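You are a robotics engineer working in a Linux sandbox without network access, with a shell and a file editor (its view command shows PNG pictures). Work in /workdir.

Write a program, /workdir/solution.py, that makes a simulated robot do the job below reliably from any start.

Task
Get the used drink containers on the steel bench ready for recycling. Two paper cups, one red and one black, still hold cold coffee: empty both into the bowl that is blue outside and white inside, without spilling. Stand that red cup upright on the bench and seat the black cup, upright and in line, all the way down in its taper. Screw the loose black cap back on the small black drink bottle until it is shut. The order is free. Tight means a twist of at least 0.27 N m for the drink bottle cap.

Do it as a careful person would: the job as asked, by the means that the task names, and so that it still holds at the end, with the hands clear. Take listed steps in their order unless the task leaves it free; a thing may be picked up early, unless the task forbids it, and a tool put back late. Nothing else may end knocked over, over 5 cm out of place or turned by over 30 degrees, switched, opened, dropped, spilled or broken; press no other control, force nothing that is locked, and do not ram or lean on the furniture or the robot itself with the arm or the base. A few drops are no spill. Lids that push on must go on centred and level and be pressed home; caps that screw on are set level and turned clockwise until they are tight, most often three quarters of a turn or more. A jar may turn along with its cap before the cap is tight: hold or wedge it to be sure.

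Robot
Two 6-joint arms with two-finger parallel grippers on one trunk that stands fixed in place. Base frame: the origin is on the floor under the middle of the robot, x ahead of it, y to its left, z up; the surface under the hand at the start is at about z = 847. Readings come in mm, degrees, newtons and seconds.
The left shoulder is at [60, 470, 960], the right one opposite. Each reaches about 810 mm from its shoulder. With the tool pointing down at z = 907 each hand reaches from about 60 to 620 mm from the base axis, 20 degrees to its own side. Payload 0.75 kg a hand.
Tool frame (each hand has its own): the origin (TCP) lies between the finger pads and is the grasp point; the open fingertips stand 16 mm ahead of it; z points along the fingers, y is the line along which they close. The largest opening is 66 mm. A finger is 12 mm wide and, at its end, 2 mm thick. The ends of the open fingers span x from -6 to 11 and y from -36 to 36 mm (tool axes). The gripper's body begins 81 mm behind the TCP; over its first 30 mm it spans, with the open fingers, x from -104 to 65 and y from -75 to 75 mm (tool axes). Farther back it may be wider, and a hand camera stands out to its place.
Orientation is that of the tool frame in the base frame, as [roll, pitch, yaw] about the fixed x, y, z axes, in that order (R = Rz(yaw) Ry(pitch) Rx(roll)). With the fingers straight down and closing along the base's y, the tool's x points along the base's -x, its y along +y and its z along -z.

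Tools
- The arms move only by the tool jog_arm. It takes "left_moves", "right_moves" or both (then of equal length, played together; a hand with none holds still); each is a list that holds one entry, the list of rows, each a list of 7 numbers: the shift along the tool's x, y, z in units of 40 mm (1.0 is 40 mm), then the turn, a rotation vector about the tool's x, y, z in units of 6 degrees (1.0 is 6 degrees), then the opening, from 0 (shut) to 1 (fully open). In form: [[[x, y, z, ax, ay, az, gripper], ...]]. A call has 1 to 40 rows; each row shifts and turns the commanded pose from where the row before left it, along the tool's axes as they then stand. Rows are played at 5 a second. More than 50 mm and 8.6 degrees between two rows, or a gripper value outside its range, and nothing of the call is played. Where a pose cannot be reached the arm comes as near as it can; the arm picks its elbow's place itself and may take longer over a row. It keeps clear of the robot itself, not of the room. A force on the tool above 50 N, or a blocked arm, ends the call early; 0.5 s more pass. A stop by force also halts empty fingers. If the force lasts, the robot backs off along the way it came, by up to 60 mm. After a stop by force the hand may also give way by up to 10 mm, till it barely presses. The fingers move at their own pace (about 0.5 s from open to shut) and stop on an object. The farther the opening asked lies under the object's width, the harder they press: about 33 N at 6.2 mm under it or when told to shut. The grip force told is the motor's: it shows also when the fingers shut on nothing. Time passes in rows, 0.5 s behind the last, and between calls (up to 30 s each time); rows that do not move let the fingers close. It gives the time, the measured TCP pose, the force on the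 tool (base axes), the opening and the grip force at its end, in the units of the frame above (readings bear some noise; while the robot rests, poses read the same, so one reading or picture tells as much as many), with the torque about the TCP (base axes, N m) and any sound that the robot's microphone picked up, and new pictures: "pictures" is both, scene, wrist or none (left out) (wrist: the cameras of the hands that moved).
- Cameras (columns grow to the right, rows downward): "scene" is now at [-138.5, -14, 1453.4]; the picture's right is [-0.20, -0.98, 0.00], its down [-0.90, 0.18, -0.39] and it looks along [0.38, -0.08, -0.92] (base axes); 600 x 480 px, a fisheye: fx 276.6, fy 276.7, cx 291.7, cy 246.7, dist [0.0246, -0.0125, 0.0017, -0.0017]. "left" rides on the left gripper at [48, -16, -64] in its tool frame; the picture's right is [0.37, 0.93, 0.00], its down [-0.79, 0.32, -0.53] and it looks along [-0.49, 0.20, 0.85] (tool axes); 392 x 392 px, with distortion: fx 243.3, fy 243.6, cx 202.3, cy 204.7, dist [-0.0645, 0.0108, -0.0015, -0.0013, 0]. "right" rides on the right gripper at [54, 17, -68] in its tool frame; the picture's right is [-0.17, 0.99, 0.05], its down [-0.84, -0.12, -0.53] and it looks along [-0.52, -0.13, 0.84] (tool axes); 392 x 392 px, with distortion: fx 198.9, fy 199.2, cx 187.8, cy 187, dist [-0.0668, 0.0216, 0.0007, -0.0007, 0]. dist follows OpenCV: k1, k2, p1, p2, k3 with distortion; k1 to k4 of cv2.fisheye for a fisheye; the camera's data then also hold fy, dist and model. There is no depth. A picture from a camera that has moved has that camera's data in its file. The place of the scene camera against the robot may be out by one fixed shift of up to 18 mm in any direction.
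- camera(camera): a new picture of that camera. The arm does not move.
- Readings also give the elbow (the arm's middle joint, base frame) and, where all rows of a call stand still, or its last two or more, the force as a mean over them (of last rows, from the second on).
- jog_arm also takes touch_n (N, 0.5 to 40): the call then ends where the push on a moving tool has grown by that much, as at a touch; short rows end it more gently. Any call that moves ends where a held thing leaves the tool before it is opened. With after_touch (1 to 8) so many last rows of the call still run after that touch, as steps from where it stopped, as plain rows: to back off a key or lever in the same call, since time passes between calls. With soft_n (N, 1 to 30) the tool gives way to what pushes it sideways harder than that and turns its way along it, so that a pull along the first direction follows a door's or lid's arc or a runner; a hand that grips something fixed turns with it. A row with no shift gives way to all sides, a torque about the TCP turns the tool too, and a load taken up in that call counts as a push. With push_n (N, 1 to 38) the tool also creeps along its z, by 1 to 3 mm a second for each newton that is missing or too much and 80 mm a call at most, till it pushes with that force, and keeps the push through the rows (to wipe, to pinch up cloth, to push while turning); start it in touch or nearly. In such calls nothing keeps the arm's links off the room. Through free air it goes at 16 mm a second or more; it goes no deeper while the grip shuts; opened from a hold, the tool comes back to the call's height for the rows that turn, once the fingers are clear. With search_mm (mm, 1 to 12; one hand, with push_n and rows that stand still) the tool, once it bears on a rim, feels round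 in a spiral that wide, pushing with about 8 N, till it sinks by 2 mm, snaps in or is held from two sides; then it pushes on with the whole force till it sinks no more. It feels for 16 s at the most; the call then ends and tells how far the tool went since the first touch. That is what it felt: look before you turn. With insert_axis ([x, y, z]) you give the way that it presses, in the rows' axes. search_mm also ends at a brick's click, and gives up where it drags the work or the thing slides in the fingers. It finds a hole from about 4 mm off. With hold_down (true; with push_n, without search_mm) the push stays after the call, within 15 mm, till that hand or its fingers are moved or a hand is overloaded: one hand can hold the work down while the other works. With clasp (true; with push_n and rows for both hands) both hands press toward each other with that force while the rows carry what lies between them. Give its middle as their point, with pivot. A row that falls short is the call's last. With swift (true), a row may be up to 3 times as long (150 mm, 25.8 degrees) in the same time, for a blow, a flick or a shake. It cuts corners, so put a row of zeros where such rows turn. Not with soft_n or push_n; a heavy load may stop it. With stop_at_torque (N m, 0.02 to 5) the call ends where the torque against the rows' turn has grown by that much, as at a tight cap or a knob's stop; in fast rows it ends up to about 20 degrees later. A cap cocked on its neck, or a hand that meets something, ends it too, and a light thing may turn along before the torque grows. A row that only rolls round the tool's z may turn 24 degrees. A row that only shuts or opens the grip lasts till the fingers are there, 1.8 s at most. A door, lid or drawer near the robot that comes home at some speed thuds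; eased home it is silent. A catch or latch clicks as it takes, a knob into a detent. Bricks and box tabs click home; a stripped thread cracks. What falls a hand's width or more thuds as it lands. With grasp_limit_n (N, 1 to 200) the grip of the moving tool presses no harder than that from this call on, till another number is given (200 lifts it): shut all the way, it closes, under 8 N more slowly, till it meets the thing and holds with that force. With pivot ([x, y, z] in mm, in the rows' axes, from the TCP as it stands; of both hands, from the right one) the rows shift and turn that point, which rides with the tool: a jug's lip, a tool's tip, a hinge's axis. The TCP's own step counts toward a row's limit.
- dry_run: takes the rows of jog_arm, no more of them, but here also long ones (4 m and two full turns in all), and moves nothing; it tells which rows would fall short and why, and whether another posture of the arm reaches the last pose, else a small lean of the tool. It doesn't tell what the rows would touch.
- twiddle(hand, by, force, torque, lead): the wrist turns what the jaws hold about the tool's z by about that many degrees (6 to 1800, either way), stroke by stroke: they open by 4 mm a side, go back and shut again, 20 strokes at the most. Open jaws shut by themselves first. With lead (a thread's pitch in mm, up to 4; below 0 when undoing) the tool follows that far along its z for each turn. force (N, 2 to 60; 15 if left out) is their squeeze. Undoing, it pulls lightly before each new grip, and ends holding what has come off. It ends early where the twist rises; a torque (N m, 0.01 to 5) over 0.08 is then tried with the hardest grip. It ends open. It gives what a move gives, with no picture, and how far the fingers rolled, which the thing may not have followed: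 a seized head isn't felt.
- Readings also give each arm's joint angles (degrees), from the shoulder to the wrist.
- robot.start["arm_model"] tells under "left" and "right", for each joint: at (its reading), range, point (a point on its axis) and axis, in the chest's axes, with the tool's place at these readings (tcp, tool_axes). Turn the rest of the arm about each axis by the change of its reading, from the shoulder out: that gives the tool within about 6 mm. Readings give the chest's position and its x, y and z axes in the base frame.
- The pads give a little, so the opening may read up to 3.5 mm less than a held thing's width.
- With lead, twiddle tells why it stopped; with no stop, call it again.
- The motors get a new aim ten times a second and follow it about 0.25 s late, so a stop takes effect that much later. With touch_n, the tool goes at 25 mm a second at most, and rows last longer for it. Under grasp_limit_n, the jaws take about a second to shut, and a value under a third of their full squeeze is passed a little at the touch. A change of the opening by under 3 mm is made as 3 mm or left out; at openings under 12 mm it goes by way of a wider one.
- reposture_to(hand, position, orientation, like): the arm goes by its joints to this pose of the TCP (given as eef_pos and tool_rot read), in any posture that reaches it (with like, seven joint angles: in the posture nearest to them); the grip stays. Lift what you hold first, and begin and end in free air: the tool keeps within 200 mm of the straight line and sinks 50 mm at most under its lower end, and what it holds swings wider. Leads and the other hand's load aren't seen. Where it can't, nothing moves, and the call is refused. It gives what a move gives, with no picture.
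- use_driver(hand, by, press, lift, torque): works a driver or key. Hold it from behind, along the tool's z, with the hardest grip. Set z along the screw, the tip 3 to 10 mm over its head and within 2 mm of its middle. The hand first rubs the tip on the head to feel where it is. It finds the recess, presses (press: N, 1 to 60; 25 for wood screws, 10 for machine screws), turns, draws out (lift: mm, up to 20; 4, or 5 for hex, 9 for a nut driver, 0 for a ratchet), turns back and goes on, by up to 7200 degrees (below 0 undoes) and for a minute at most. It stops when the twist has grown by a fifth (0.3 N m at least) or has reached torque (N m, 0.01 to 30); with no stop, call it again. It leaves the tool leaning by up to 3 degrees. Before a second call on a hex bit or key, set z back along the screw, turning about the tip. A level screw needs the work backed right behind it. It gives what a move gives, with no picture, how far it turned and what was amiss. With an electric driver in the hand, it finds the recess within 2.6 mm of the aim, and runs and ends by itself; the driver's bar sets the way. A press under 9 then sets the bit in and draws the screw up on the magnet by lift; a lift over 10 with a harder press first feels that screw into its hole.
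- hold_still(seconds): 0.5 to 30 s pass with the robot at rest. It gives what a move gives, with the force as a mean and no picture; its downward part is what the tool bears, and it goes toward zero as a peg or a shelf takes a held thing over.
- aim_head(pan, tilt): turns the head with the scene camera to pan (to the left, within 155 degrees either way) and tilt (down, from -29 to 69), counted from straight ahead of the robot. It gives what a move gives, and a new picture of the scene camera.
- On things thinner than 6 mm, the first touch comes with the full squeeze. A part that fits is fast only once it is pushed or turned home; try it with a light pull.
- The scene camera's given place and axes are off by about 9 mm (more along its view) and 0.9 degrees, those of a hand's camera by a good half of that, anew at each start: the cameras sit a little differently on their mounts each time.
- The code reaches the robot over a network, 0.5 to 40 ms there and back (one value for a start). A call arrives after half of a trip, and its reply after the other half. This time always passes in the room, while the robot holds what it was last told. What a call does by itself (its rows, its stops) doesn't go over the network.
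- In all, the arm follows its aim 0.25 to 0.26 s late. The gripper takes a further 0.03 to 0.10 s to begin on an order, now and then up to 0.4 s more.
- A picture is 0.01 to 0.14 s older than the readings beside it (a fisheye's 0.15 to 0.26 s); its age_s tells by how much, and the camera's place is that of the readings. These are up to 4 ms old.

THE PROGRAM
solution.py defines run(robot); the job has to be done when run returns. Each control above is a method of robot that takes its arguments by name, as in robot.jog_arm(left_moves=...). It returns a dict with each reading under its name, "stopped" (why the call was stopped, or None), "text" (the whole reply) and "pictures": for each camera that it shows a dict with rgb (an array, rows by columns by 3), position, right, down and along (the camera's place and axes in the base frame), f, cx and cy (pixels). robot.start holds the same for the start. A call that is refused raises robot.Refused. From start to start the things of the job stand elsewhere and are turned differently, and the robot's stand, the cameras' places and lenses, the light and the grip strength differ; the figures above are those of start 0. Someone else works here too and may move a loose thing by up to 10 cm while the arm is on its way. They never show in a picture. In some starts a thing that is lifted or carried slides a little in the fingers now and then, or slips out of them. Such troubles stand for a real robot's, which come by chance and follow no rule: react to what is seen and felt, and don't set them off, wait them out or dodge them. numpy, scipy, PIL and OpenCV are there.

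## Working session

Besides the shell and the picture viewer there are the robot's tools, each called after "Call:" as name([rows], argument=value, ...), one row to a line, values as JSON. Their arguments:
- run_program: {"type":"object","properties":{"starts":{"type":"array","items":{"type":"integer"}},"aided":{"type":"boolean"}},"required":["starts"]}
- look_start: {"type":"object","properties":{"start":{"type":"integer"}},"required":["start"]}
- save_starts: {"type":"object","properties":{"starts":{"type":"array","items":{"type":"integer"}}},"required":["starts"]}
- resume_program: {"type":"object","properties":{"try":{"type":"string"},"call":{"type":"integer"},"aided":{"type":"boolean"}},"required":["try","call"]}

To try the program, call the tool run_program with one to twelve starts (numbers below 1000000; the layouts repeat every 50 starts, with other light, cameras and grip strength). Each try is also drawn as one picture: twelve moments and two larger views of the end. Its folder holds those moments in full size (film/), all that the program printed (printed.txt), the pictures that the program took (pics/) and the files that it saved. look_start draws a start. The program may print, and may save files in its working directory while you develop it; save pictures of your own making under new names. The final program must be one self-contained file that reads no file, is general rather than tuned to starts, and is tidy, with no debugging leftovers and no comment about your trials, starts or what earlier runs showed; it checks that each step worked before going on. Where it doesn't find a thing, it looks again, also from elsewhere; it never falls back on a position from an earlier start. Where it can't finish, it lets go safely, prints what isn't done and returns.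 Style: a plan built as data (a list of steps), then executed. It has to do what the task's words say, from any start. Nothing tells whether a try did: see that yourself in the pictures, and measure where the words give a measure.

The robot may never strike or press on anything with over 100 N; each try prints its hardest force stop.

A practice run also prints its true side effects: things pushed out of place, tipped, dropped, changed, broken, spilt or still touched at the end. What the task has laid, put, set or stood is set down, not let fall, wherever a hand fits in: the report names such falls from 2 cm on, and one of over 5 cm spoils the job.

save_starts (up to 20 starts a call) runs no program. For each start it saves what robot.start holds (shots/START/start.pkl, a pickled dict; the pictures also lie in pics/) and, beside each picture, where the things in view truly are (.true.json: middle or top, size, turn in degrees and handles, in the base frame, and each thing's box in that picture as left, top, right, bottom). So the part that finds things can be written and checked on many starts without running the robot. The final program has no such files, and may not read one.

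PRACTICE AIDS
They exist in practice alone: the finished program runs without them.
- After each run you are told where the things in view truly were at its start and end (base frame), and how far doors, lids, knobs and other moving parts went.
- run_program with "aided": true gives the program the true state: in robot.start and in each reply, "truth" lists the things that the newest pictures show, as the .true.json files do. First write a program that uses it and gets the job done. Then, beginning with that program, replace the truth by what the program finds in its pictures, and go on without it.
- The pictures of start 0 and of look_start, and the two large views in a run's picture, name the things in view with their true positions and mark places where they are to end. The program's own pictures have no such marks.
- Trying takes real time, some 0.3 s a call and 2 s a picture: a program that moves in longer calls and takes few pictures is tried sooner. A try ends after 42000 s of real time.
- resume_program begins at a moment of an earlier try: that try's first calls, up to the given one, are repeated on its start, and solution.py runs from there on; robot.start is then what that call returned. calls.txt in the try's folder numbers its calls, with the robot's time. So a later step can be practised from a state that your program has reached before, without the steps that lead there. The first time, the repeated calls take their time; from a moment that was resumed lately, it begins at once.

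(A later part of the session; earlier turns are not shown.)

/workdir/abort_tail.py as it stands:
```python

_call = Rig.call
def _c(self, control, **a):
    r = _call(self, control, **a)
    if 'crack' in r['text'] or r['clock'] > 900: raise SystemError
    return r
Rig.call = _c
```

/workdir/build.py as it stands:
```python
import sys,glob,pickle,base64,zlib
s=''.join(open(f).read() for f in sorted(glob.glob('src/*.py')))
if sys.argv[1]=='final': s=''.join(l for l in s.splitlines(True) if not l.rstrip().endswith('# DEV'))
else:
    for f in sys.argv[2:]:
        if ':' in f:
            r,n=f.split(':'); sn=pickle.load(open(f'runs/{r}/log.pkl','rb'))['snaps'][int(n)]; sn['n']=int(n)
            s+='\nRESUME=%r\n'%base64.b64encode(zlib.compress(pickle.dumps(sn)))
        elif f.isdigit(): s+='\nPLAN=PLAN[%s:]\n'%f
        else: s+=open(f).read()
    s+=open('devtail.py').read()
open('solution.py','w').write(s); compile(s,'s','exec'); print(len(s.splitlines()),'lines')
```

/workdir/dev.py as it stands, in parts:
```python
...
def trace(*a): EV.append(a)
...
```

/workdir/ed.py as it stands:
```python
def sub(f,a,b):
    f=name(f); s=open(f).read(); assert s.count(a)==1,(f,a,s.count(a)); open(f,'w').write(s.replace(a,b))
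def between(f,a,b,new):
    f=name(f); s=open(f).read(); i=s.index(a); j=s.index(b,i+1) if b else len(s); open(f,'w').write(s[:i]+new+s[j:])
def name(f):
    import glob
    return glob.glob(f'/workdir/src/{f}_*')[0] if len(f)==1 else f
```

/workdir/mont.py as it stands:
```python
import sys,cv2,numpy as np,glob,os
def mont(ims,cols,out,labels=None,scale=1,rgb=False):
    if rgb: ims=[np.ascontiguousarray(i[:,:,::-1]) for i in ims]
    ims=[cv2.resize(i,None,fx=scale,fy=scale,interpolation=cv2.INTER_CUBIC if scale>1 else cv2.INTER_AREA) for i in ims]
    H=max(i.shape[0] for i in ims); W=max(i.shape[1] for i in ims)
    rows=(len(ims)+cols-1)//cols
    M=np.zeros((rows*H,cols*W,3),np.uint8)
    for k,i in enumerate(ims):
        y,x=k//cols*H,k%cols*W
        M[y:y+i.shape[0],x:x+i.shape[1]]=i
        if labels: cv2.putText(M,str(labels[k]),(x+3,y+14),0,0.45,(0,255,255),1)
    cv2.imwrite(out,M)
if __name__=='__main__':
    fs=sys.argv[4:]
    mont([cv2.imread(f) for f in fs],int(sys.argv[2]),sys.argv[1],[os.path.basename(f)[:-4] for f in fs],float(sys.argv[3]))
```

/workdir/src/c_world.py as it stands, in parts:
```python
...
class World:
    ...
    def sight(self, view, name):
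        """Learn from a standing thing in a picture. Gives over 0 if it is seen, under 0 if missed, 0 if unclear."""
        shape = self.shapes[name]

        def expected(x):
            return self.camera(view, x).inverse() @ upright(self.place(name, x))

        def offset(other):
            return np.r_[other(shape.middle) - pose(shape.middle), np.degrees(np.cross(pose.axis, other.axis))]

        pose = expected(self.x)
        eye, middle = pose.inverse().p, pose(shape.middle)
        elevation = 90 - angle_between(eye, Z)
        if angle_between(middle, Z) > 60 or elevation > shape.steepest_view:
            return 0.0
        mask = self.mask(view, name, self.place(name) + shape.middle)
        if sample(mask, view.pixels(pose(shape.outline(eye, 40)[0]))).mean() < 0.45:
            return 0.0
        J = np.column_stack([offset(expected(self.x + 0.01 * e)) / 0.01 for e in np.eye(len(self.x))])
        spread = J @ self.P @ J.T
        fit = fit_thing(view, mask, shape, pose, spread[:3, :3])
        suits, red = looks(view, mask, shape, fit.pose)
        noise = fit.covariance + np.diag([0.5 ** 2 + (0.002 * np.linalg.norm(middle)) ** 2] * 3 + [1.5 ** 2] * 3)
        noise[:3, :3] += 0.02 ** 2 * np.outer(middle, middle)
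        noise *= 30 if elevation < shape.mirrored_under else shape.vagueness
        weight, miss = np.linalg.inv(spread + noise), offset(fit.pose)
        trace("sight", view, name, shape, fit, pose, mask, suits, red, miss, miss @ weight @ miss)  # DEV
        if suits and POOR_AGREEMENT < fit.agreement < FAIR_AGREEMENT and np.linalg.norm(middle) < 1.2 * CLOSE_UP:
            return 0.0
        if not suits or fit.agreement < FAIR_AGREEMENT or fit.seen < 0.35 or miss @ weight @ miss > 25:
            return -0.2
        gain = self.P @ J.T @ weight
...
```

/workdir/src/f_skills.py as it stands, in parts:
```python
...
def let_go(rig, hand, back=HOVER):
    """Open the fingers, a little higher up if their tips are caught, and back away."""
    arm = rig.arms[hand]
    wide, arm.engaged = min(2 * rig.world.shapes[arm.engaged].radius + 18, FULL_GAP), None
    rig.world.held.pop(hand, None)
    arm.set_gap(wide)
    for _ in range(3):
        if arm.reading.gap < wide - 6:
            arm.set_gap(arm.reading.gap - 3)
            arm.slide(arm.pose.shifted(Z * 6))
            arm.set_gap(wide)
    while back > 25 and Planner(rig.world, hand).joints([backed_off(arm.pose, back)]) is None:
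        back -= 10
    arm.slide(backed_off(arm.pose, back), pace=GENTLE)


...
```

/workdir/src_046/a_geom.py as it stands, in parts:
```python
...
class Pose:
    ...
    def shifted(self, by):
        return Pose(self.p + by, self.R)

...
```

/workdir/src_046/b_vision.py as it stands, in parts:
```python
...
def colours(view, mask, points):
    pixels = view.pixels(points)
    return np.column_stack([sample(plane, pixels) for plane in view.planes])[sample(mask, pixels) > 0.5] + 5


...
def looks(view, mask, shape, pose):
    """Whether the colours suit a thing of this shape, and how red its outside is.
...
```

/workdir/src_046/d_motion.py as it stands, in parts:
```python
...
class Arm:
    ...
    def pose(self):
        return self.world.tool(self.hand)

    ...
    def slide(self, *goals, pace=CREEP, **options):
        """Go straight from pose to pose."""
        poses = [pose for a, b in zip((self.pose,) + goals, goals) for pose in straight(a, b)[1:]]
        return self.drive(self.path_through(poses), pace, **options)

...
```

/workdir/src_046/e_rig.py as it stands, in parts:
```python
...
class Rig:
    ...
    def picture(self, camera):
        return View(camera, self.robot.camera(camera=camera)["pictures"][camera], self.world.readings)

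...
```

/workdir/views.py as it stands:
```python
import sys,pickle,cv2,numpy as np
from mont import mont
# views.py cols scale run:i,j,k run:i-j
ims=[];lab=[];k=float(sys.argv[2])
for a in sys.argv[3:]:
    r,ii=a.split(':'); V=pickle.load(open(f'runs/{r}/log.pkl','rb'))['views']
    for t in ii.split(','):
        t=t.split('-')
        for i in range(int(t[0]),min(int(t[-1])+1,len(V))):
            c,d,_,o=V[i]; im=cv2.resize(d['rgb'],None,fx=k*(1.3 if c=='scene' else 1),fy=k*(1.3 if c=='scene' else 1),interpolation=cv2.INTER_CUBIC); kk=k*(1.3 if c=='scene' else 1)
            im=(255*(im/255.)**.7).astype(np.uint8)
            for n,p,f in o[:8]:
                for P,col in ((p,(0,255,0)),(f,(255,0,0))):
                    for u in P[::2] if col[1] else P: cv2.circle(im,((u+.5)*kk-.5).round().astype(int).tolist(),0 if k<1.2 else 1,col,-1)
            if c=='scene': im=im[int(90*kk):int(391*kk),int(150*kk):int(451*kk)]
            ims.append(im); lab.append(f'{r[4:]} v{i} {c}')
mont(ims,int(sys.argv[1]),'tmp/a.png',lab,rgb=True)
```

```bash
cd /workdir; head -12 runs/047_start111/out.txt | sed 's/  */ /g' | cut -c1-120; grep sits runs/047_start111/out.txt; n=$(grep -n "Trouble" runs/046_start107/out.txt | head -1 | cut -d: -f1); sed -n "$((n-60)),$((n))p" runs/046_start107/out.txt | grep -E " cap |shift|Trouble" | sed 's/  */ /g' | cut -c1-125; grep -E "shift|put " runs/046_start107/out.txt
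```

```text
STEP 114 drop
 c115 t235 w4162/3 l 2r z928.2 F [-7.2 8.8 -1.6] gap 45.00 0.00 
 c116 t237 w4217/3 l 2r z927.9 F [-5.8 8.0 -0.1] gap 43.90 4.80 
 c117 t238 w4252/3 l 2r z931.6 F [ 0.0 0.9 -8.2] gap 43.90 5.10 
 c118 t243 w4468/3 l 2r z934.1 F [ 6.8 -6.0 -5.2] gap 44.50 0.00 
 c119 t245 w4530/3 l 2r z934.1 F [ 7.7 -9.2 0.1] gap 42.80 4.20 
 c120 t246 w4565/3 l 2r z937.6 F [ 0.7 1.4 -7.7] gap 42.80 4.10 
 c121 t247 w4605/3 l 2r z938.3 F [ 0.0 2.7 -7.0] gap 65.90 0.10 
 c122 t249 w4682/3 l 8r z990.0 F [ 11.9 -15.2 -0.8] gap 65.90 0.10 
STEP 122 press
 c123 t250 w4718/3 l 2r z990.1 F [ 12.0 -16.4 -1.6] gap 65.90 0.10 
 c124 t252 w4776/3 l 5r z1020.4 F [ 8.8 -15.2 -1.5] gap 65.90 0.00 
 sits 26.00 TRUE [ 0.0  0.0 28.0] 0 0
 sight v56 right cap ag 0.97 seen 1.00 chi 0 [-0.8 -0.4 1.9 0.0 -0.0 -0.0] UNSUITED MISS
 sight v56 right cap ag 0.00 seen 1.00 chi 12 [ 6.7 28.2 17.9 0.0 0.0 0.0] UNSUITED MISS
 sight v56 right cap ag 0.97 seen 1.00 chi 0 [-0.8 -0.5 2.2 -0.0 -0.0 -0.0] UNSUITED MISS
 sight v56 right cap ag 0.15 seen 0.60 chi 2 [-3.5 7.7 4.1 -0.9 -0.7 -1.8] MISS
 sight v57 scene cap ag 0.00 seen 0.33 chi 3 [-26.1 23.2 0.4 0.0 0.0 0.0] UNSUITED MISS
 sight v56 right cap ag 0.19 seen 1.00 chi 1 [ 3.5 -0.0 -0.6 0.8 1.4 3.2] UNSUITED MISS
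 sight v57 scene cap ag 0.29 seen 1.00 chi 2 [-11.3 -11.4 1.4 -1.5 1.5 -1.7] UNSUITED MISS
 sight v59 right cap ag 1.00 seen 1.00 chi 1 [-1.9 -1.2 0.6 -0.1 -0.3 -0.7] 
 sight v60 right cap ag 1.00 seen 1.00 chi 0 [-0.1 -0.2 2.0 0.4 -0.1 0.0] UNSUITED MISS
 sight v60 right cap ag 0.00 seen 1.00 chi 15 [ 8.0 31.4 20.3 0.0 0.0 0.0] UNSUITED MISS
 sight v60 right cap ag 1.00 seen 1.00 chi 0 [-0.0 -1.7 -0.2 0.3 -0.0 0.0] UNSUITED MISS
 sight v60 right cap ag 0.16 seen 0.64 chi 1 [-3.3 6.0 2.2 -0.2 -0.4 -1.0] MISS
 sight v61 scene cap ag 0.00 seen 0.31 chi 3 [-26.1 23.3 0.4 0.0 0.0 0.0] UNSUITED MISS
 sight v60 right cap ag 0.21 seen 1.00 chi 2 [ 0.0 0.0 1.9 -1.1 2.5 4.8] UNSUITED MISS
 sight v61 scene cap ag 0.47 seen 1.00 chi 8 [-41.5 -5.5 -1.0 -3.9 0.0 0.1] UNSUITED MISS
 sight v63 right cap ag 1.00 seen 1.00 chi 0 [-0.8 -1.2 1.3 0.1 0.0 0.1] 
 sight v64 right cap ag 1.00 seen 1.00 chi 1 [ 0.2 -0.2 2.8 0.2 -0.2 -0.4] UNSUITED MISS
 sight v64 right cap ag 0.00 seen 1.00 chi 13 [ 6.9 28.2 17.8 0.0 0.0 0.0] UNSUITED MISS
 sight v64 right cap ag 1.00 seen 1.00 chi 0 [ 0.3 -1.7 0.6 0.1 -0.2 -0.4] UNSUITED MISS
 sight v64 right cap ag 0.20 seen 0.62 chi 1 [-2.4 6.0 6.4 -0.5 -1.0 -2.3] MISS
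 sight v65 scene cap ag 0.00 seen 0.30 chi 3 [-26.1 23.3 0.4 0.0 0.0 0.0] UNSUITED MISS
 sight v64 right cap ag 0.20 seen 1.00 chi 1 [ 0.8 -4.3 -4.0 1.8 0.9 2.6] UNSUITED MISS
 sight v65 scene cap ag 0.41 seen 1.00 chi 6 [-30.8 -6.8 0.8 -6.3 -1.4 1.7] UNSUITED MISS
 Trouble the right hand doesn't see the cap where it should be
 shift 0.29 red cup None [406.1   4.1 851.1]
 put red cup 0.34 [375.0  25.0 851.1]
 shift 0.21 black cup None [369.3 138.0 851.8]
STEP 98 put the black cup in the red one
 shift 5.56 bottle right [ 375.0 -100.0  852.8]
 shift 2.80 cap right [ 475.0 -175.0  853.2]
 shift 3.36 bottle None [375.2 -97.9 855.6]
 shift 2.43 cap right [ 450.0 -175.0  855.6]
 shift 2.01 bottle right [ 575.0 -125.0  856.4]
```

```bash
cd /workdir && cat > /tmp/e.py <<'EOF'
import sys; sys.path.insert(0,'/workdir')
from ed import *
sub('c','''        """Learn from a standing thing in a picture. Gives over 0 if it is seen, under 0 if missed, 0 if unclear."""
''','''        """Learn from a standing thing in a picture. Gives over 0 if it is seen, under 0 if missed, 0 if unclear.

        A glossy thing may mirror a lamp, so a clear outline at a well-known place counts whatever its colours.
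        """
''')
sub('c','''        suits, red = looks(view, mask, shape, fit.pose)
''','''        suits, red = looks(view, mask, shape, fit.pose)
        suits = suits or fit.agreement > 0.9 and np.trace(spread[:3, :3]) < 10 ** 2
''')
sub('f','arm.slide(arm.pose.shifted(Z * 6))','arm.slide(arm.pose.shifted(Z * 8))')
EOF
python3 /tmp/e.py; timeout 300 python3 t_dry.py 1 3 | tail -3; python3 build.py dev abort_tail.py
```

```text
1 27s 1220r pour r1.7/50 put0.2 bot>r(350,-125) 3.1 bot>r(550,-225) 1.9 
3 59s 1217r pour l0.9/58 put0.5 bot>r(325,-100) 4.8 cap>r(425,-175) 2.3 
2024 lines
```

Call:
run_program(starts=[101,103,106,110,118,119,122,123,125,131,138,139], aided=true)

```text
start 101: the program ran to its end; ended at 479 s after 330 calls; force stops 0; side effects: none; picture: runs/048_start101/film.png
truly, at the start (base frame, mm): used paper cup middle [411.0, -175.0, 876.0], turned -163.0 degrees; used bowl middle [578.0, -50.0, 881.0], turned -165.0 degrees; steel bench top top [612.0, 367.0, 847.0], turned -84.0 degrees; used paper cup middle [319.0, 200.0, 876.0], turned 97.0 degrees; empty drink bottle middle [544.0, -228.0, 928.0], turned -96.0 degrees; drink bottle cap middle [422.0, -254.0, 853.0], turned -54.0 degrees; pump bottle of dish soap pump middle [671.0, 601.0, 1006.0], slid to -0.0 (shut 0.0, open 13.0); used fork middle [490.0, 279.0, 858.0], turned -53.0 degrees; lid middle [668.0, 695.0, 1057.0], turned -84.0 degrees
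truly, at the end (base frame, mm): used paper cup middle [412.0, -177.0, 876.0], turned -162.0 degrees; used bowl middle [578.0, -50.0, 881.0], turned -165.0 degrees; steel bench top top [612.0, 367.0, 847.0], turned -84.0 degrees; used paper cup middle [412.0, -177.0, 904.0], turned 14.0 degrees; empty drink bottle middle [555.0, -227.0, 928.0], turned 92.0 degrees; drink bottle cap middle [555.0, -227.0, 1006.0], turned 130.0 degrees; used fork middle [490.0, 279.0, 858.0], turned -53.0 degrees; pump bottle of dish soap pump middle [671.0, 601.0, 1006.0], slid to -0.0 (shut 0.0, open 13.0); lid middle [668.0, 695.0, 1057.0], turned -84.0 degrees
truly, parts that move: pump bottle of dish soap pump slides from 0 (shut) to 13 (open) mm: -0 at the start, -0 to -0 on the way, -0 at the end; steel bench drawer slides from 0 (shut) to 605 (open) mm: 0 at the start, 0 to 0 on the way, 0 at the end; dryer start button slides from 0 (shut) to 4 (open) mm: -0 at the start, -0 to -0 on the way, -0 at the end
All steps are done.

start 103: the program ran to its end; ended at 449 s after 274 calls; force stops 0; side effects: none; picture: runs/048_start103/film.png
truly, at the start (base frame, mm): used paper cup middle [364.0, -37.0, 888.0], turned 166.0 degrees; used bowl middle [501.0, 147.0, 893.0], turned -172.0 degrees; steel bench top top [598.0, 476.0, 859.0], turned -87.0 degrees; used paper cup middle [309.0, 114.0, 888.0], turned -91.0 degrees; empty drink bottle middle [435.0, -44.0, 940.0], turned 174.0 degrees; drink bottle cap middle [377.0, -128.0, 865.0], turned -78.0 degrees; used fork middle [448.0, 394.0, 870.0], turned -68.0 degrees
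truly, at the end (base frame, mm): used paper cup middle [405.0, 48.0, 888.0], turned -178.0 degrees; used bowl middle [501.0, 147.0, 893.0], turned -172.0 degrees; steel bench top top [598.0, 476.0, 859.0], turned -87.0 degrees; used paper cup middle [405.0, 48.0, 915.0], turned -99.0 degrees; empty drink bottle middle [320.0, -55.0, 940.0], turned 43.0 degrees; used fork middle [448.0, 394.0, 870.0], turned -68.0 degrees; used teaspoon middle [549.0, 413.0, 866.0], turned -85.0 degrees; drink bottle cap middle [320.0, -55.0, 1018.0], turned 22.0 degrees
truly, parts that move: steel bench drawer slides from 0 (shut) to 605 (open) mm: 0 at the start, 0 to 0 on the way, 0 at the end
All steps are done.

start 106: the program ran to its end; ended at 414 s after 260 calls; force stops 0; side effects: none; picture: runs/048_start106/film.png
truly, at the start (base frame, mm): used paper cup middle [269.0, 52.0, 885.0], turned -170.0 degrees; used bowl middle [451.0, 71.0, 890.0], turned 112.0 degrees; steel bench top top [613.0, 487.0, 856.0], turned -89.0 degrees; used paper cup middle [352.0, 268.0, 885.0], turned 105.0 degrees; empty drink bottle middle [307.0, -66.0, 937.0], turned 150.0 degrees; used fork middle [438.0, 398.0, 867.0], turned -108.0 degrees; drink bottle cap middle [384.0, -96.0, 862.0], turned -92.0 degrees; used teaspoon middle [538.0, 414.0, 863.0], turned -98.0 degrees
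truly, at the end (base frame, mm): used paper cup middle [268.0, 51.0, 885.0], turned -171.0 degrees; used bowl middle [451.0, 71.0, 890.0], turned 112.0 degrees; steel bench top top [613.0, 487.0, 856.0], turned -89.0 degrees; used paper cup middle [268.0, 51.0, 912.0], turned 77.0 degrees; empty drink bottle middle [293.0, -121.0, 937.0], turned 137.0 degrees; used fork middle [438.0, 398.0, 867.0], turned -108.0 degrees; drink bottle cap middle [293.0, -121.0, 1015.0], turned -31.0 degrees; used teaspoon middle [538.0, 414.0, 863.0], turned -98.0 degrees
truly, parts that move: steel bench drawer slides from 0 (shut) to 605 (open) mm: 0 at the start, 0 to 0 on the way, 0 at the end
All steps are done.

start 110: the program ran to its end; ended at 649 s after 459 calls; force stops 0; side effects: spilled 8 ml or g; something was spilt; picture: runs/048_start110/film.png
truly, at the start (base frame, mm): used paper cup middle [308.0, -139.0, 872.0], turned -11.0 degrees; used bowl middle [556.0, -20.0, 876.0], turned -110.0 degrees; steel bench top top [658.0, 370.0, 842.0], turned -94.0 degrees; used paper cup middle [415.0, -19.0, 872.0], turned -2.0 degrees; empty drink bottle middle [588.0, -178.0, 923.0], turned -98.0 degrees; drink bottle cap middle [383.0, -207.0, 848.0], turned -60.0 degrees
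truly, at the end (base frame, mm): used paper cup middle [461.0, -214.0, 872.0], turned -30.0 degrees; used bowl middle [549.0, -31.0, 876.0], turned -138.0 degrees; steel bench top top [658.0, 370.0, 842.0], turned -94.0 degrees; used paper cup middle [461.0, -214.0, 899.0], turned 71.0 degrees; empty drink bottle middle [585.0, -192.0, 923.0], turned -137.0 degrees; drink bottle cap middle [585.0, -192.0, 1002.0], turned -113.0 degrees
truly, parts that move: steel bench drawer slides from 0 (shut) to 605 (open) mm: 0 at the start, 0 to 0 on the way, 0 at the end
Trying to empty the black cup: the bowl isn't where it was
Trying to set the cap on the bottle: the bottle's mouth can't be seen
All steps are done.

start 118: the program ran to its end; ended at 488 s after 310 calls; force stops 0; side effects: none; picture: runs/048_start118/film.png
truly, at the start (base frame, mm): used paper cup middle [327.0, 75.0, 877.0], turned -76.0 degrees; used bowl middle [560.0, 55.0, 882.0], turned -176.0 degrees; steel bench top top [642.0, 428.0, 848.0], turned -88.0 degrees; used paper cup middle [323.0, 185.0, 877.0], turned 168.0 degrees; empty drink bottle middle [479.0, -195.0, 929.0], turned 18.0 degrees; drink bottle cap middle [415.0, -181.0, 854.0], turned -64.0 degrees
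truly, at the end (base frame, mm): used paper cup middle [326.0, 73.0, 877.0], turned -72.0 degrees; used bowl middle [560.0, 55.0, 882.0], turned -176.0 degrees; steel bench top top [642.0, 428.0, 848.0], turned -88.0 degrees; used paper cup middle [326.0, 73.0, 905.0], turned 151.0 degrees; empty drink bottle middle [478.0, -203.0, 929.0], turned -174.0 degrees; drink bottle cap middle [478.0, -203.0, 1007.0], turned -132.0 degrees; used fork middle [538.0, 332.0, 859.0], turned -82.0 degrees
truly, parts that move: steel bench drawer slides from 0 (shut) to 605 (open) mm: 0 at the start, 0 to 0 on the way, 0 at the end
All steps are done.

start 119: the program ran to its end; ended at 447 s after 270 calls; force stops 0; side effects: none; picture: runs/048_start119/film.png
truly, at the start (base frame, mm): used paper cup middle [326.0, -104.0, 879.0], turned 72.0 degrees; used bowl middle [480.0, -39.0, 884.0], turned -170.0 degrees; steel bench top top [614.0, 401.0, 850.0], turned -90.0 degrees; used paper cup middle [383.0, 128.0, 879.0], turned 138.0 degrees; empty drink bottle middle [506.0, -199.0, 931.0], turned -94.0 degrees; drink bottle cap middle [372.0, -204.0, 856.0], turned -54.0 degrees; used fork middle [453.0, 290.0, 860.0], turned -127.0 degrees; used teaspoon middle [556.0, 281.0, 857.0], turned -82.0 degrees
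truly, at the end (base frame, mm): used paper cup middle [291.0, -46.0, 879.0], turned 78.0 degrees; used bowl middle [480.0, -39.0, 884.0], turned -170.0 degrees; steel bench top top [614.0, 401.0, 850.0], turned -90.0 degrees; used paper cup middle [291.0, -46.0, 907.0], turned -145.0 degrees; empty drink bottle middle [494.0, -221.0, 931.0], turned -102.0 degrees; drink bottle cap middle [494.0, -221.0, 1009.0], turned -96.0 degrees; used fork middle [453.0, 290.0, 860.0], turned -127.0 degrees; used teaspoon middle [556.0, 281.0, 857.0], turned -82.0 degrees; pump bottle of dish soap pump middle [705.0, 634.0, 1008.0], slid to -0.0 (shut 0.0, open 13.0)
truly, parts that move: steel bench drawer slides from 0 (shut) to 605 (open) mm: 0 at the start, 0 to 0 on the way, 0 at the end; pump bottle of dish soap pump slides from 0 (shut) to 13 (open) mm: -0 at the start, -0 to -0 on the way, -0 at the end
All steps are done.

start 122: the program ran to its end; ended at 499 s after 282 calls; force stops 0; side effects: none; picture: runs/048_start122/film.png
truly, at the start (base frame, mm): used paper cup middle [288.0, -96.0, 886.0], turned 161.0 degrees; used bowl middle [511.0, 65.0, 891.0], turned -97.0 degrees; steel bench top top [647.0, 446.0, 857.0], turned -94.0 degrees; used paper cup middle [326.0, 157.0, 886.0], turned 4.0 degrees; empty drink bottle middle [558.0, -215.0, 938.0], turned 24.0 degrees; drink bottle cap middle [358.0, -117.0, 863.0], turned -123.0 degrees; used fork middle [521.0, 271.0, 868.0], turned -87.0 degrees
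truly, at the end (base frame, mm): used paper cup middle [294.0, 21.0, 886.0], turned -175.0 degrees; used bowl middle [511.0, 65.0, 891.0], turned -97.0 degrees; steel bench top top [647.0, 446.0, 857.0], turned -94.0 degrees; used paper cup middle [294.0, 21.0, 914.0], turned -113.0 degrees; empty drink bottle middle [546.0, -232.0, 938.0], turned -8.0 degrees; drink bottle cap middle [546.0, -232.0, 1016.0], turned 127.0 degrees; used fork middle [521.0, 271.0, 868.0], turned -87.0 degrees
truly, parts that move: steel bench drawer slides from 0 (shut) to 605 (open) mm: 0 at the start, 0 to 0 on the way, 0 at the end; dryer start button slides from 0 (shut) to 4 (open) mm: -0 at the start, -0 to -0 on the way, -0 at the end
All steps are done.

start 123: the program ran to its end; ended at 441 s after 294 calls; force stops 0; side effects: none; picture: runs/048_start123/film.png
truly, at the start (base frame, mm): used paper cup middle [334.0, 10.0, 882.0], turned -109.0 degrees; used bowl middle [509.0, 42.0, 887.0], turned -92.0 degrees; steel bench top top [662.0, 378.0, 853.0], turned -91.0 degrees; used paper cup middle [341.0, 170.0, 882.0], turned -144.0 degrees; empty drink bottle middle [535.0, -211.0, 934.0], turned 82.0 degrees; drink bottle cap middle [413.0, -196.0, 859.0], turned -133.0 degrees; used fork middle [495.0, 297.0, 864.0], turned -89.0 degrees
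truly, at the end (base frame, mm): used paper cup middle [346.0, 47.0, 882.0], turned -109.0 degrees; used bowl middle [509.0, 42.0, 887.0], turned -92.0 degrees; steel bench top top [662.0, 378.0, 853.0], turned -91.0 degrees; used paper cup middle [346.0, 47.0, 910.0], turned -43.0 degrees; empty drink bottle middle [519.0, -205.0, 934.0], turned -54.0 degrees; drink bottle cap middle [519.0, -205.0, 1012.0], turned -161.0 degrees; used fork middle [495.0, 297.0, 864.0], turned -89.0 degrees
truly, parts that move: steel bench drawer slides from 0 (shut) to 605 (open) mm: 0 at the start, 0 to 0 on the way, 0 at the end
All steps are done.

start 125: the program ran to its end; ended at 407 s after 262 calls; force stops 0; side effects: none; picture: runs/048_start125/film.png
truly, at the start (base frame, mm): used paper cup middle [385.0, -58.0, 877.0], turned -169.0 degrees; used bowl middle [537.0, 31.0, 882.0], turned -85.0 degrees; steel bench top top [674.0, 488.0, 848.0], turned -86.0 degrees; used paper cup middle [410.0, 282.0, 877.0], turned -177.0 degrees; empty drink bottle middle [499.0, -195.0, 929.0], turned -32.0 degrees; drink bottle cap middle [460.0, -113.0, 854.0], turned -51.0 degrees; used fork middle [572.0, 407.0, 859.0], turned -117.0 degrees
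truly, at the end (base frame, mm): used paper cup middle [396.0, 95.0, 877.0], turned -136.0 degrees; used bowl middle [537.0, 31.0, 882.0], turned -85.0 degrees; steel bench top top [674.0, 488.0, 848.0], turned -86.0 degrees; used paper cup middle [396.0, 95.0, 905.0], turned 155.0 degrees; empty drink bottle middle [397.0, -168.0, 929.0], turned -26.0 degrees; drink bottle cap middle [397.0, -168.0, 1007.0], turned -44.0 degrees; used fork middle [572.0, 407.0, 859.0], turned -117.0 degrees
truly, parts that move: steel bench drawer slides from 0 (shut) to 605 (open) mm: 0 at the start, 0 to 0 on the way, 0 at the end
All steps are done.

start 131: the program ran to its end; ended at 511 s after 306 calls; force stops 0; side effects: none; picture: runs/048_start131/film.png
truly, at the start (base frame, mm): used paper cup middle [461.0, 90.0, 870.0], turned -10.0 degrees; used bowl middle [569.0, 28.0, 874.0], turned -93.0 degrees; steel bench top top [709.0, 422.0, 840.0], turned -97.0 degrees; used paper cup middle [527.0, 269.0, 870.0], turned 104.0 degrees; empty drink bottle middle [555.0, -182.0, 921.0], turned -4.0 degrees; drink bottle cap middle [391.0, -142.0, 846.0], turned -78.0 degrees
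truly, at the end (base frame, mm): used paper cup middle [452.0, 121.0, 870.0], turned -98.0 degrees; used bowl middle [569.0, 28.0, 874.0], turned -93.0 degrees; steel bench top top [709.0, 422.0, 840.0], turned -97.0 degrees; used paper cup middle [452.0, 121.0, 897.0], turned -166.0 degrees; empty drink bottle middle [556.0, -177.0, 921.0], turned 178.0 degrees; drink bottle cap middle [556.0, -177.0, 1000.0], turned -143.0 degrees
truly, parts that move: steel bench drawer slides from 0 (shut) to 605 (open) mm: 0 at the start, 0 to 0 on the way, 0 at the end; pump bottle of dish soap pump slides from 0 (shut) to 13 (open) mm: -0 at the start, -0 to -0 on the way, -0 at the end
All steps are done.

start 138: the program ran to its end; ended at 440 s after 285 calls; force stops 0; side effects: none; picture: runs/048_start138/film.png
truly, at the start (base frame, mm): used paper cup middle [396.0, -16.0, 878.0], turned -38.0 degrees; used bowl middle [620.0, 43.0, 883.0], turned 30.0 degrees; steel bench top top [641.0, 467.0, 849.0], turned -85.0 degrees; used paper cup middle [328.0, 120.0, 878.0], turned -98.0 degrees; empty drink bottle middle [700.0, -211.0, 930.0], turned 102.0 degrees; drink bottle cap middle [456.0, -151.0, 855.0], turned -76.0 degrees; used fork middle [584.0, 354.0, 860.0], turned -102.0 degrees
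truly, at the end (base frame, mm): used paper cup middle [441.0, 47.0, 878.0], turned -128.0 degrees; used bowl middle [620.0, 43.0, 883.0], turned 30.0 degrees; steel bench top top [641.0, 467.0, 849.0], turned -85.0 degrees; used paper cup middle [441.0, 47.0, 906.0], turned 165.0 degrees; empty drink bottle middle [674.0, -223.0, 930.0], turned -78.0 degrees; used fork middle [584.0, 354.0, 860.0], turned -102.0 degrees
truly, parts that move: steel bench drawer slides from 0 (shut) to 605 (open) mm: 0 at the start, 0 to 0 on the way, 0 at the end; dryer start button slides from 0 (shut) to 4 (open) mm: -0 at the start, -0 to -0 on the way, -0 at the end
All steps are done.

start 139: the program ran to its end; ended at 489 s after 299 calls; force stops 0; side effects: none; picture: runs/048_start139/film.png
truly, at the start (base frame, mm): used paper cup middle [346.0, 12.0, 889.0], turned -73.0 degrees; used bowl middle [538.0, 116.0, 893.0], turned 91.0 degrees; steel bench top top [660.0, 423.0, 859.0], turned -95.0 degrees; used paper cup middle [395.0, 253.0, 889.0], turned 57.0 degrees; empty drink bottle middle [517.0, -184.0, 940.0], turned -59.0 degrees; drink bottle cap middle [367.0, -130.0, 865.0], turned -113.0 degrees
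truly, at the end (base frame, mm): used paper cup middle [324.0, 46.0, 889.0], turned -81.0 degrees; used bowl middle [538.0, 116.0, 893.0], turned 91.0 degrees; steel bench top top [660.0, 423.0, 859.0], turned -95.0 degrees; used paper cup middle [324.0, 46.0, 916.0], turned 30.0 degrees; empty drink bottle middle [531.0, -202.0, 940.0], turned 117.0 degrees; drink bottle cap middle [531.0, -202.0, 1019.0], turned -173.0 degrees; used fork middle [526.0, 336.0, 870.0], turned -51.0 degrees
truly, parts that move: steel bench drawer slides from 0 (shut) to 605 (open) mm: 0 at the start, 0 to 0 on the way, 0 at the end; dryer start button slides from 0 (shut) to 4 (open) mm: -0 at the start, -0 to -0 on the way, -0 at the end
All steps are done.
```

```bash
cd /workdir && grep -n -E "STEP|Trouble|nested|sits|pour |put |tilt [0-9]+\.|shift" runs/048_start110/out.txt | cut -c1-120 | head -50
```

```text
1:STEP 0 find the things
193:STEP 19 empty the red cup
200: shift 0.37 red cup None [ 322.6 -147.4  838.8]
249: pour right 1.83 [10.3  1.0 50.0 10.0]
255: pour right 1.83 [10.4  1.0 50.0 10.0]
263: pour right 1.83 [10.4  1.0 50.0 10.0]
269: tilt 107.09
271:STEP 51 stand the red cup on the bench
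272: put red cup 0.77 [ 475.0 -225.0  838.8]
306:STEP 67 see that the red cup is empty
314:STEP 68 empty the black cup
321: shift 0.19 black cup None [433.8 -27.6 840.2]
357: pour right 1.67 [10.3  1.0 50.0 10.0]
362: pour right 1.68 [10.3  1.0 50.0 10.0]
377: Trouble the bowl isn't where it was
378: put black cup 0.19 [425.0 -50.0 840.2]
409:STEP 110 empty the black cup
470: shift 0.18 black cup None [425.5 -47.6 840.2]
509: pour right 1.65 [ 9.9  1.0 50.0 10.0]
514: pour right 1.63 [ 9.9  1.0 50.0 10.0]
522: pour right 1.61 [ 9.9  1.0 50.0 10.0]
528: tilt 106.86
530:STEP 155 put the black cup in the red one
554: nested [-0.2  1.0  1.1]
559:STEP 168 press the black cup home
610: sits 26.00 TRUE [ 0.0  0.0 27.0] 0 0
613:STEP 193 set the cap on the bottle
619: shift 3.23 bottle right [ 325.0 -100.0  840.3]
688: shift 0.63 cap None [ 400.5 -216.1  840.2]
796:STEP 286 seating right
817: Trouble the bottle's mouth can't be seen
822: put cap 0.15 [ 350.0 -225.0  840.2]
855:STEP 321 set the cap on the bottle
861: shift 0.68 bottle None [324.6 -92.5 841.9]
867: shift 0.10 cap None [ 351.7 -223.5  841.9]
930:STEP 358 seating right
977:STEP 386 tighten the cap
1013:STEP 420 stand the bottle near its old place
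1022: shift 2.08 bottle right [ 600.0 -200.0  841.3]
1079:STEP 458 check the result
```

View /workdir/runs/048_start110/film.png

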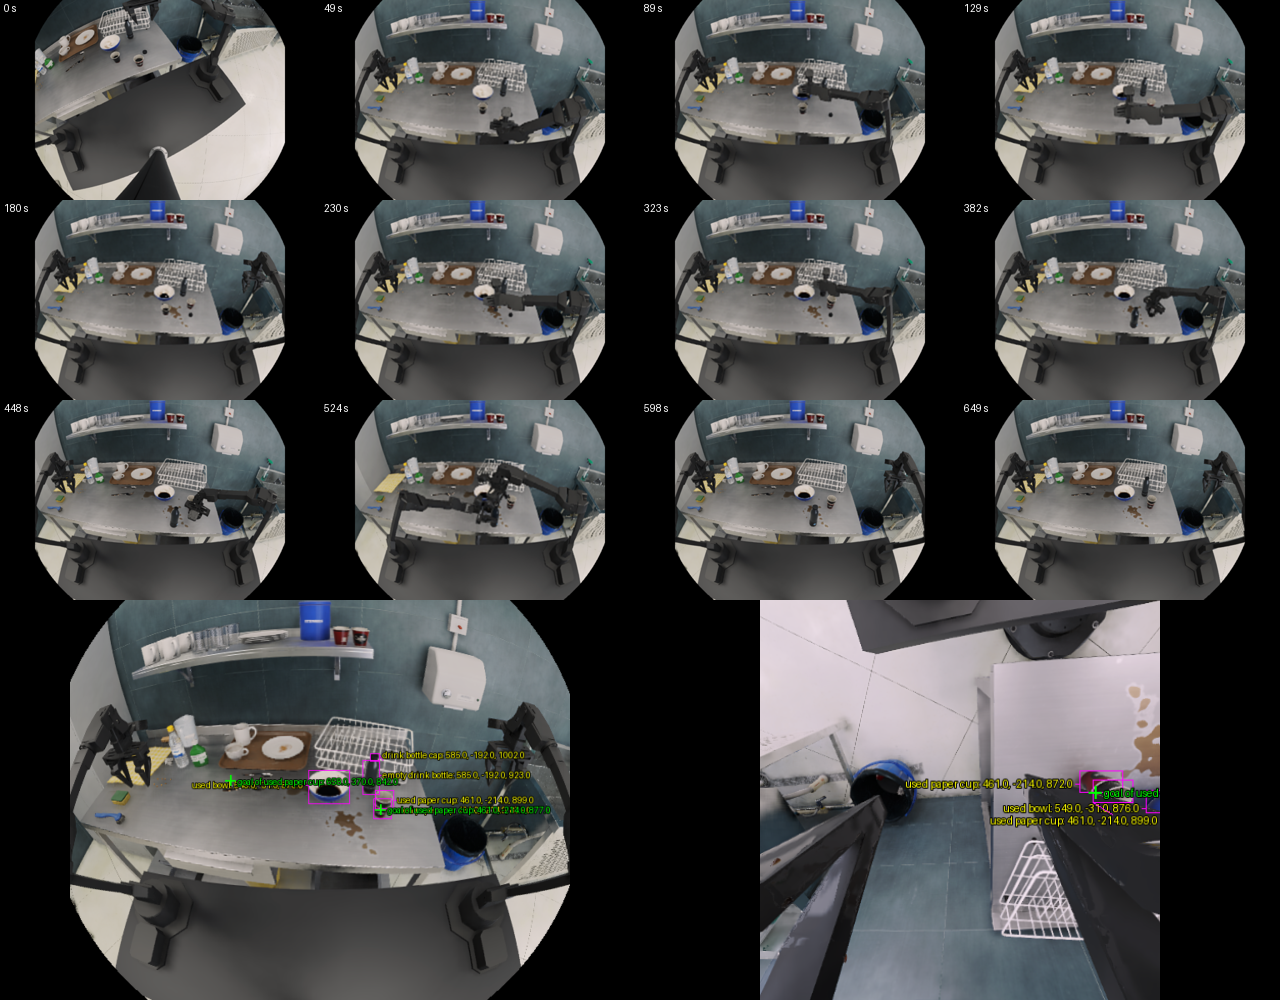

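```bash
cd /workdir && sed -n 350,395p runs/048_start110/out.txt | grep -v settle | sed 's/  */ /g' | cut -c1-150; sed -n 1,128p src/d_motion.py
```

```text
 sight v28 right black cup ag 0.99 seen 0.85 chi 1 [-0.0 1.0 -2.7 -0.6 0.1 0.2] 
 c84 t140 w1567/25 r 1r z883.3 F [10.2 19.0 -4.9] gap 65.60 0.10 
 c85 t142 w1574/25 r 2r {'grasp_limit_n': 5} z883.6 F [ 6.7 13.2 0.0] gap 44.00 2.60 
 c86 t144 w1578/25 r 5r z892.1 F [-0.6 -2.3 -9.0] gap 44.00 2.80 
 c87 picture v29 right
 sight v29 right black cup ag 1.00 seen 0.65 chi -0 [-0.8 0.7 0.5 -0.4 0.3 0.4] 
 pour right 1.67 [10.3 1.0 50.0 10.0]
 c88 t147 w1588/26 r 9r z958.8 F [10.2 18.1 -3.8] gap 44.00 2.20 
 c89 picture v30 right
 sight v30 right black cup ag 1.00 seen 0.65 chi -0 [ 0.2 -0.2 -0.0 -0.0 0.2 0.0] 
 sight v30 right bottle ag 0.89 seen 0.46 chi 1 [-0.2 -1.6 -1.3 -2.1 0.1 -0.6] 
 pour right 1.68 [10.3 1.0 50.0 10.0]
 c90 t151 w1600/26 r 16r z959.1 F [3.3 4.8 6.3] gap 44.00 2.30 
 c91 picture v31 right
 sight v31 right black cup ag 1.00 seen 0.65 chi -0 [ 0.2 0.2 -0.3 0.1 -0.4 -0.1] 
 sight v31 right bowl ag 0.54 seen 0.30 chi 1 [-0.7 -3.8 -2.5 0.5 -0.2 -0.9] UNSUITED MISS
 c92 picture v32 scene
 sight v32 scene bowl ag 0.83 seen 0.82 chi 1 [ 3.0 -4.2 4.2 2.8 -0.2 0.2] 
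 sight v31 right bowl ag 0.56 seen 0.31 chi 1 [-2.2 -2.8 -2.3 -0.3 -0.2 -1.1] UNSUITED MISS
 candidate bowl [577.0 -29.6 840.4] 0.07
 sight v32 scene bowl ag 0.89 seen 0.80 chi 5 [-8.6 21.7 0.9 2.1 -0.1 0.1] 
 sight v31 right bowl ag 0.54 seen 0.30 chi 1 [-2.1 -5.1 -3.9 0.1 -0.2 -1.1] UNSUITED MISS
 candidate bowl [581.2 -30.6 840.4] 0.11
 c93 picture v33 scene
 sight v33 scene red cup ag 0.88 seen 1.00 chi 1 [ 0.5 1.4 0.7 -1.3 0.5 -0.5] 
 sight v33 scene cap ag 1.00 seen 1.00 chi 0 [ 0.4 -0.0 0.3 -0.9 -0.9 1.0] 
 Trouble the bowl isn't where it was
 put black cup 0.19 [425.0 -50.0 840.2]
 c94 picture v34 scene
 sight v34 scene red cup ag 0.88 seen 1.00 chi 1 [ 0.2 1.0 -0.3 -1.2 0.5 -0.5] 
 sight v34 scene cap ag 1.00 seen 1.00 chi 0 [ 0.3 -0.1 0.3 -0.2 -1.0 1.1] 
 c95 t159 w1974/27 r 33r z896.0 F [-15.6 -10.8 1.0] gap 40.40 3.60 
 c96 picture v35 right
 sight v35 right black cup ag 0.58 seen 0.78 chi -5 [-14.5 -4.5 7.4 -4.7 -33.8 5.0] 
 c97 picture v36 scene
 sight v36 scene red cup ag 0.90 seen 0.75 chi 1 [ 0.1 1.0 -0.2 -1.2 0.9 -1.0] 
 sight v36 scene cap ag 1.00 seen 1.00 chi 0 [ 0.3 -0.1 0.4 -0.7 -1.0 1.1] 
 c98 t166 w2200/28 r 30r z884.2 F [-13.3 -15.1 -0.7] gap 40.40 3.10 
 c99 t167 w2214/28 r 1r z884.4 F [ 5.1 4.9 -6.1] gap 40.40 3.40 
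 c100 t167 w2227/28 r 1r z884.7 F [-1.3 -3.1 -9.4] gap 40.40 4.20 
 c101 t168 w2240/28 r 1r z886.8 F [-0.9 -1.7 -8.9] gap 40.40 3.60 


# ---------------------------------------------------------------- planning ways

LOWEST = np.array([-100, -85, 32, -165, 17, -168])
HIGHEST = np.array([130, 62, 160, 165, 120, 168])
EASE = np.array([10, 10, 15, 12, 9, 10])


def cheapest(options):
    """The option with the least cost, which comes first in each."""
    return min(options, key=first)


def cheapest_refined(options, refine):
    """The cheapest refine(option), tried in the order of the rough costs for as long as these leave hope."""
    best = np.inf, None
    for option in sorted(options, key=first):
        if option[0] >= best[0] - 0.1:
            break
        best = cheapest([best, refine(*option)])
    return best


def straight(a, b):
    distance, angle = a.apart(b)
    return [a.toward(b, part) for part in np.linspace(0, 1, int(max(distance / 15, angle / 4)) + 2)]


class Planner:
    """Judges poses and ways of one arm and its load among the bench, the rack, the things and the other arm."""

    def __init__(self, world, hand, ignore=(), load=None):
        self.world, self.hand = world, hand
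        self.discs = np.vstack([[0, 0, 0, 0]] + [world.shapes[name].discs() + np.r_[world.place(name), 0]
                                                 for name in world.standing if name not in ignore])
        other = world.readings[OTHER[hand]]
        self.other = world.balls(OTHER[hand], other.joints, other.gap)
        self.gap, self.load, self.up = FULL_GAP, np.zeros((0, 3)), None
        load = load or world.held.get(hand)
        if load:
            shape, grip = world.shapes[load[0]], load[1]
            self.gap, self.load, self.up = 2 * shape.radius, grip(shape.rings()), grip.axis

    def clearance(self, q):
        """The room that is left at these joint angles; the body of the arm needs more than fingers and load."""
        balls = self.world.balls(self.hand, q, self.gap)
        balls[FINGER_BALLS:, 3] += 6
        body = balls[FINGER_BALLS:]
        to_room = (np.minimum(body[:, 2] - self.world.bench, self.world.from_rack(body[:, :3]) - 8) - body[:, 3]).min()
        balls = np.vstack([balls, np.column_stack([self.world.tool_at(self.hand, q)(self.load), 0 * self.load[:, 0]])])
        away = balls[:, None, :3] - self.discs[:, :3]
        beside = np.maximum(np.hypot(away[..., 0], away[..., 1]) - self.discs[:, 3], 0)
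        to_things = np.minimum(np.hypot(beside, away[..., 2]).min(1), self.world.from_rack(balls[:, :3]) + 20)
        to_arm = (np.linalg.norm(balls[:, None, :3] - self.other[:, :3], axis=2) - self.other[:, 3]).min(1)
        return min(to_room, (np.minimum(to_things, to_arm) - balls[:, 3]).min())

    def joints(self, poses, lowest=LOWEST, highest=HIGHEST):
        """Joint angles for each pose, or None if one of them isn't comfortably in reach."""
        path = []
        for pose in poses:
            q = self.world.joints_for(self.hand, pose)
            if q is None or (q < lowest).any() or (q > highest).any():
                return None
            path.append(q)

    def cost(self, *poses):
        """Small for poses with room to spare, also in the joints; infinite if one can't be taken."""
        path = self.joints(poses)
        room = -1 if path is None else min(map(self.clearance, path))
        if room < 0 or any(max(a.apart(b)) < 15 for a in poses for b in self.world.blocked):
            return np.inf
        return np.exp(-np.minimum(path - LOWEST, HIGHEST - path) / EASE).max(0).sum() + 2 * np.exp(-room / 9)

    def sweep(self, a, b):
        """Poses along the way of the joints, kept at an even height and with the load upright."""
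        ends = [self.world.joints_for(self.hand, pose) for pose in (a, b)]
        if ends[0] is None or ends[1] is None:
            return [a, b]
        poses = []
        for part in np.linspace(0, 1, int(np.abs(ends[1] - ends[0]).max() / 3) + 2):
            pose = self.world.tool_at(self.hand, ends[0] + part * (ends[1] - ends[0]))
            pose = pose.shifted(Z * (a.toward(b, part).p - pose.p))
            poses.append(pose if self.up is None else pose.turned(swing(pose.R @ self.up, Z), pose.p))
        return poses

    def raised(self, pose, height):
        """A pose lifted to a height, and drawn in toward the shoulder if the arm is too short for that."""
        rise = max(height - pose.p[2], 0)
        pose, inward = pose.shifted(Z * rise), unit(flat(shoulder(self.hand) - pose.p))
        return pose if self.joints([pose]) is not None else pose.shifted(inward * rise / 2)

    def crossings(self, a, b):
        """Ways between two poses: straight, as the joints swing, and bowed to either side."""
        line, aside = straight(a, b), unit(np.cross(Z, b.p - a.p))
        bulges = np.sin(np.linspace(0, np.pi, len(line)))
        return [line, self.sweep(a, b)] + [[pose.shifted(aside * width * bulge) for pose, bulge in zip(line, bulges)]
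                                           for width in (-90, 90) if a.apart(b)[0] > 120]

    def route(self, start, goal):
        """Joint angles along a free way that rises no higher than needed, or None."""
        now = self.world.joints_for(self.hand, start)
        if now is None:
            return None
        needed, limits = min(4.0, self.clearance(now) - 2), (np.minimum(LOWEST, now) - 3, np.maximum(HIGHEST, now) + 3)
        low, high = sorted((start.p[2], goal.p[2]))
        best = np.inf, None
        for rise in sorted((0, 30, 60, 100, 140, 190, 240, high - low)):
            if best[0] < rise / 150:
                break
            a, b = self.raised(start, low + rise), self.raised(goal, low + rise)
            for detour, across in enumerate(self.crossings(a, b)):
                path = self.joints((straight(start, a) + across + straight(b, goal))[3:], *limits)
                if path is not None and np.abs(np.diff(path, axis=0)).max() < 25:
                    room = np.array([self.clearance(q) for q in path])
                    if room.min() >= min(needed, room[-1]):
                        best = cheapest([best, (np.exp(-room / 10).sum() + rise / 150 + detour / 20, path)])
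        return best[1]


# ---------------------------------------------------------------- moving

BRISK, GENTLE, CREEP = 26.0, 13.0, 5.0
FINE = np.array([0.1, 0.1, 0.12, 0.35, 0.25, 0.5])


def friction_lead(hand, q, sense):
```

```bash
cd /workdir && sed -n 796,817p runs/048_start110/out.txt | grep -E "sight|Trouble" | sed 's/  */ /g' | cut -c1-150; sed -n 930,976p runs/048_start110/out.txt | grep -E "sight|over|edge|turned" | sed 's/  */ /g' | cut -c1-150; grep -n "forget\|\.standing" src/*.py | cut -c1-150; v=$(sed -n 796,817p runs/048_start110/out.txt | grep -o "sight v[0-9]* right mouth" | grep -o "[0-9]*" | head -3 | paste -sd,); python3 views.py 3 1.2 048_start110:31,32,35,$v
```

```text
 sight v86 right cap ag 0.67 seen 0.54 chi -0 [-1.1 1.4 -0.7 0.1 -0.2 -0.0] 
 sight v87 right mouth ag 0.55 seen 0.25 chi 0 [ 8.6 -4.4 1.4] 
 sight v88 right mouth ag 0.60 seen 0.71 chi 0 [-7.6 -6.5 -1.7] 
 sight v89 right mouth ag 0.57 seen 0.70 chi 0 [-5.3 -3.8 8.9] 
 sight v90 right mouth ag 0.60 seen 0.72 chi 0 [-8.0 -7.0 -4.4] 
 sight v91 right mouth ag 0.67 seen 0.71 chi 0 [-8.5 -7.6 -5.2] 
 sight v92 right mouth ag 0.57 seen 0.57 chi 0 [ 4.8 -5.2 -3.8] 
 Trouble the bottle's mouth can't be seen
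 sight v108 right cap ag 0.72 seen 0.31 chi -0 [-0.3 0.7 -0.1 -0.0 -0.1 0.0] 
 sight v109 right mouth ag 0.79 seen 0.60 chi 0 [ 6.6 -1.3 -0.8] 
 sight v110 right mouth ag 0.54 seen 0.79 chi 0 [-8.0 -3.8 -4.2] MISS
 sight v111 right mouth ag 0.83 seen 0.68 chi 0 [ 6.7 -1.4 0.2] 
 over v112 TRUE cap-bottle [ 3.0 -2.0 93.0] yaw 32.0 54.0 tilt 1 0 est err [11.0 -5.2 -1.7]
 edge 156.64 v113 TRUE cap-bottle [ 0.0 0.0 81.0] yaw 31.0 54.0 tilt 0 0 est err [ 9.0 -7.2 -1.7]
 turned 6.51 v114 TRUE cap-bottle [ 0.0 -1.0 80.0] yaw 2.0 -100.0 tilt 0 0 est err [ 5.0 -8.2 -1.7]
src/c_world.py:49:        self.shapes, self.standing, self.redness = dict(SHAPES), [], {name: [] for name in SHAPES}
src/c_world.py:107:        self.standing = [other for other in SHAPES if other == name or other in self.standing]
src/c_world.py:113:    def forget(self, name):
src/c_world.py:114:        self.standing = [other for other in self.standing if other != name]
src/c_world.py:117:        return name in self.standing and np.linalg.norm(self.place(name) - place) < 15
src/c_world.py:122:                   for other in self.standing if other != name)
src/c_world.py:132:            other.forget(name)
src/c_world.py:141:        things = [(other, upright(self.place(other))) for other in self.standing]
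src/c_world.py:250:            self.forget(name)
src/c_world.py:267:                        for other in self.standing if other != name), default=0)
src/d_motion.py:36:                                                 for name in world.standing if name not in ignore])
src/e_rig.py:46:        scores = {name: world.sight(view, name) for name in world.standing}
src/e_rig.py:81:            if name in world.standing and shown.get(name, True):
src/e_rig.py:112:            if name != "cap" and name not in world.standing:
src/e_rig.py:123:            for name in world.standing:
src/e_rig.py:127:            if name not in world.standing and not world.find(name, [overview] + views):
src/f_skills.py:111:        if name not in world.standing:
src/f_skills.py:119:    rig.world.forget(name)
src/g_cups.py:56:        if target not in world.standing:
src/g_cups.py:193:    if "red cup" not in world.standing:
src/i_plan.py:29:    overview = rig.locate(*(name for name in ("bowl", "bottle", "red cup") if name not in world.standing))
src/i_plan.py:30:    unseen = still_unseen(world.standing, [overview])
src/i_plan.py:36:    if "red cup" in world.standing and world.shows_coffee(overview, "red cup"):
```

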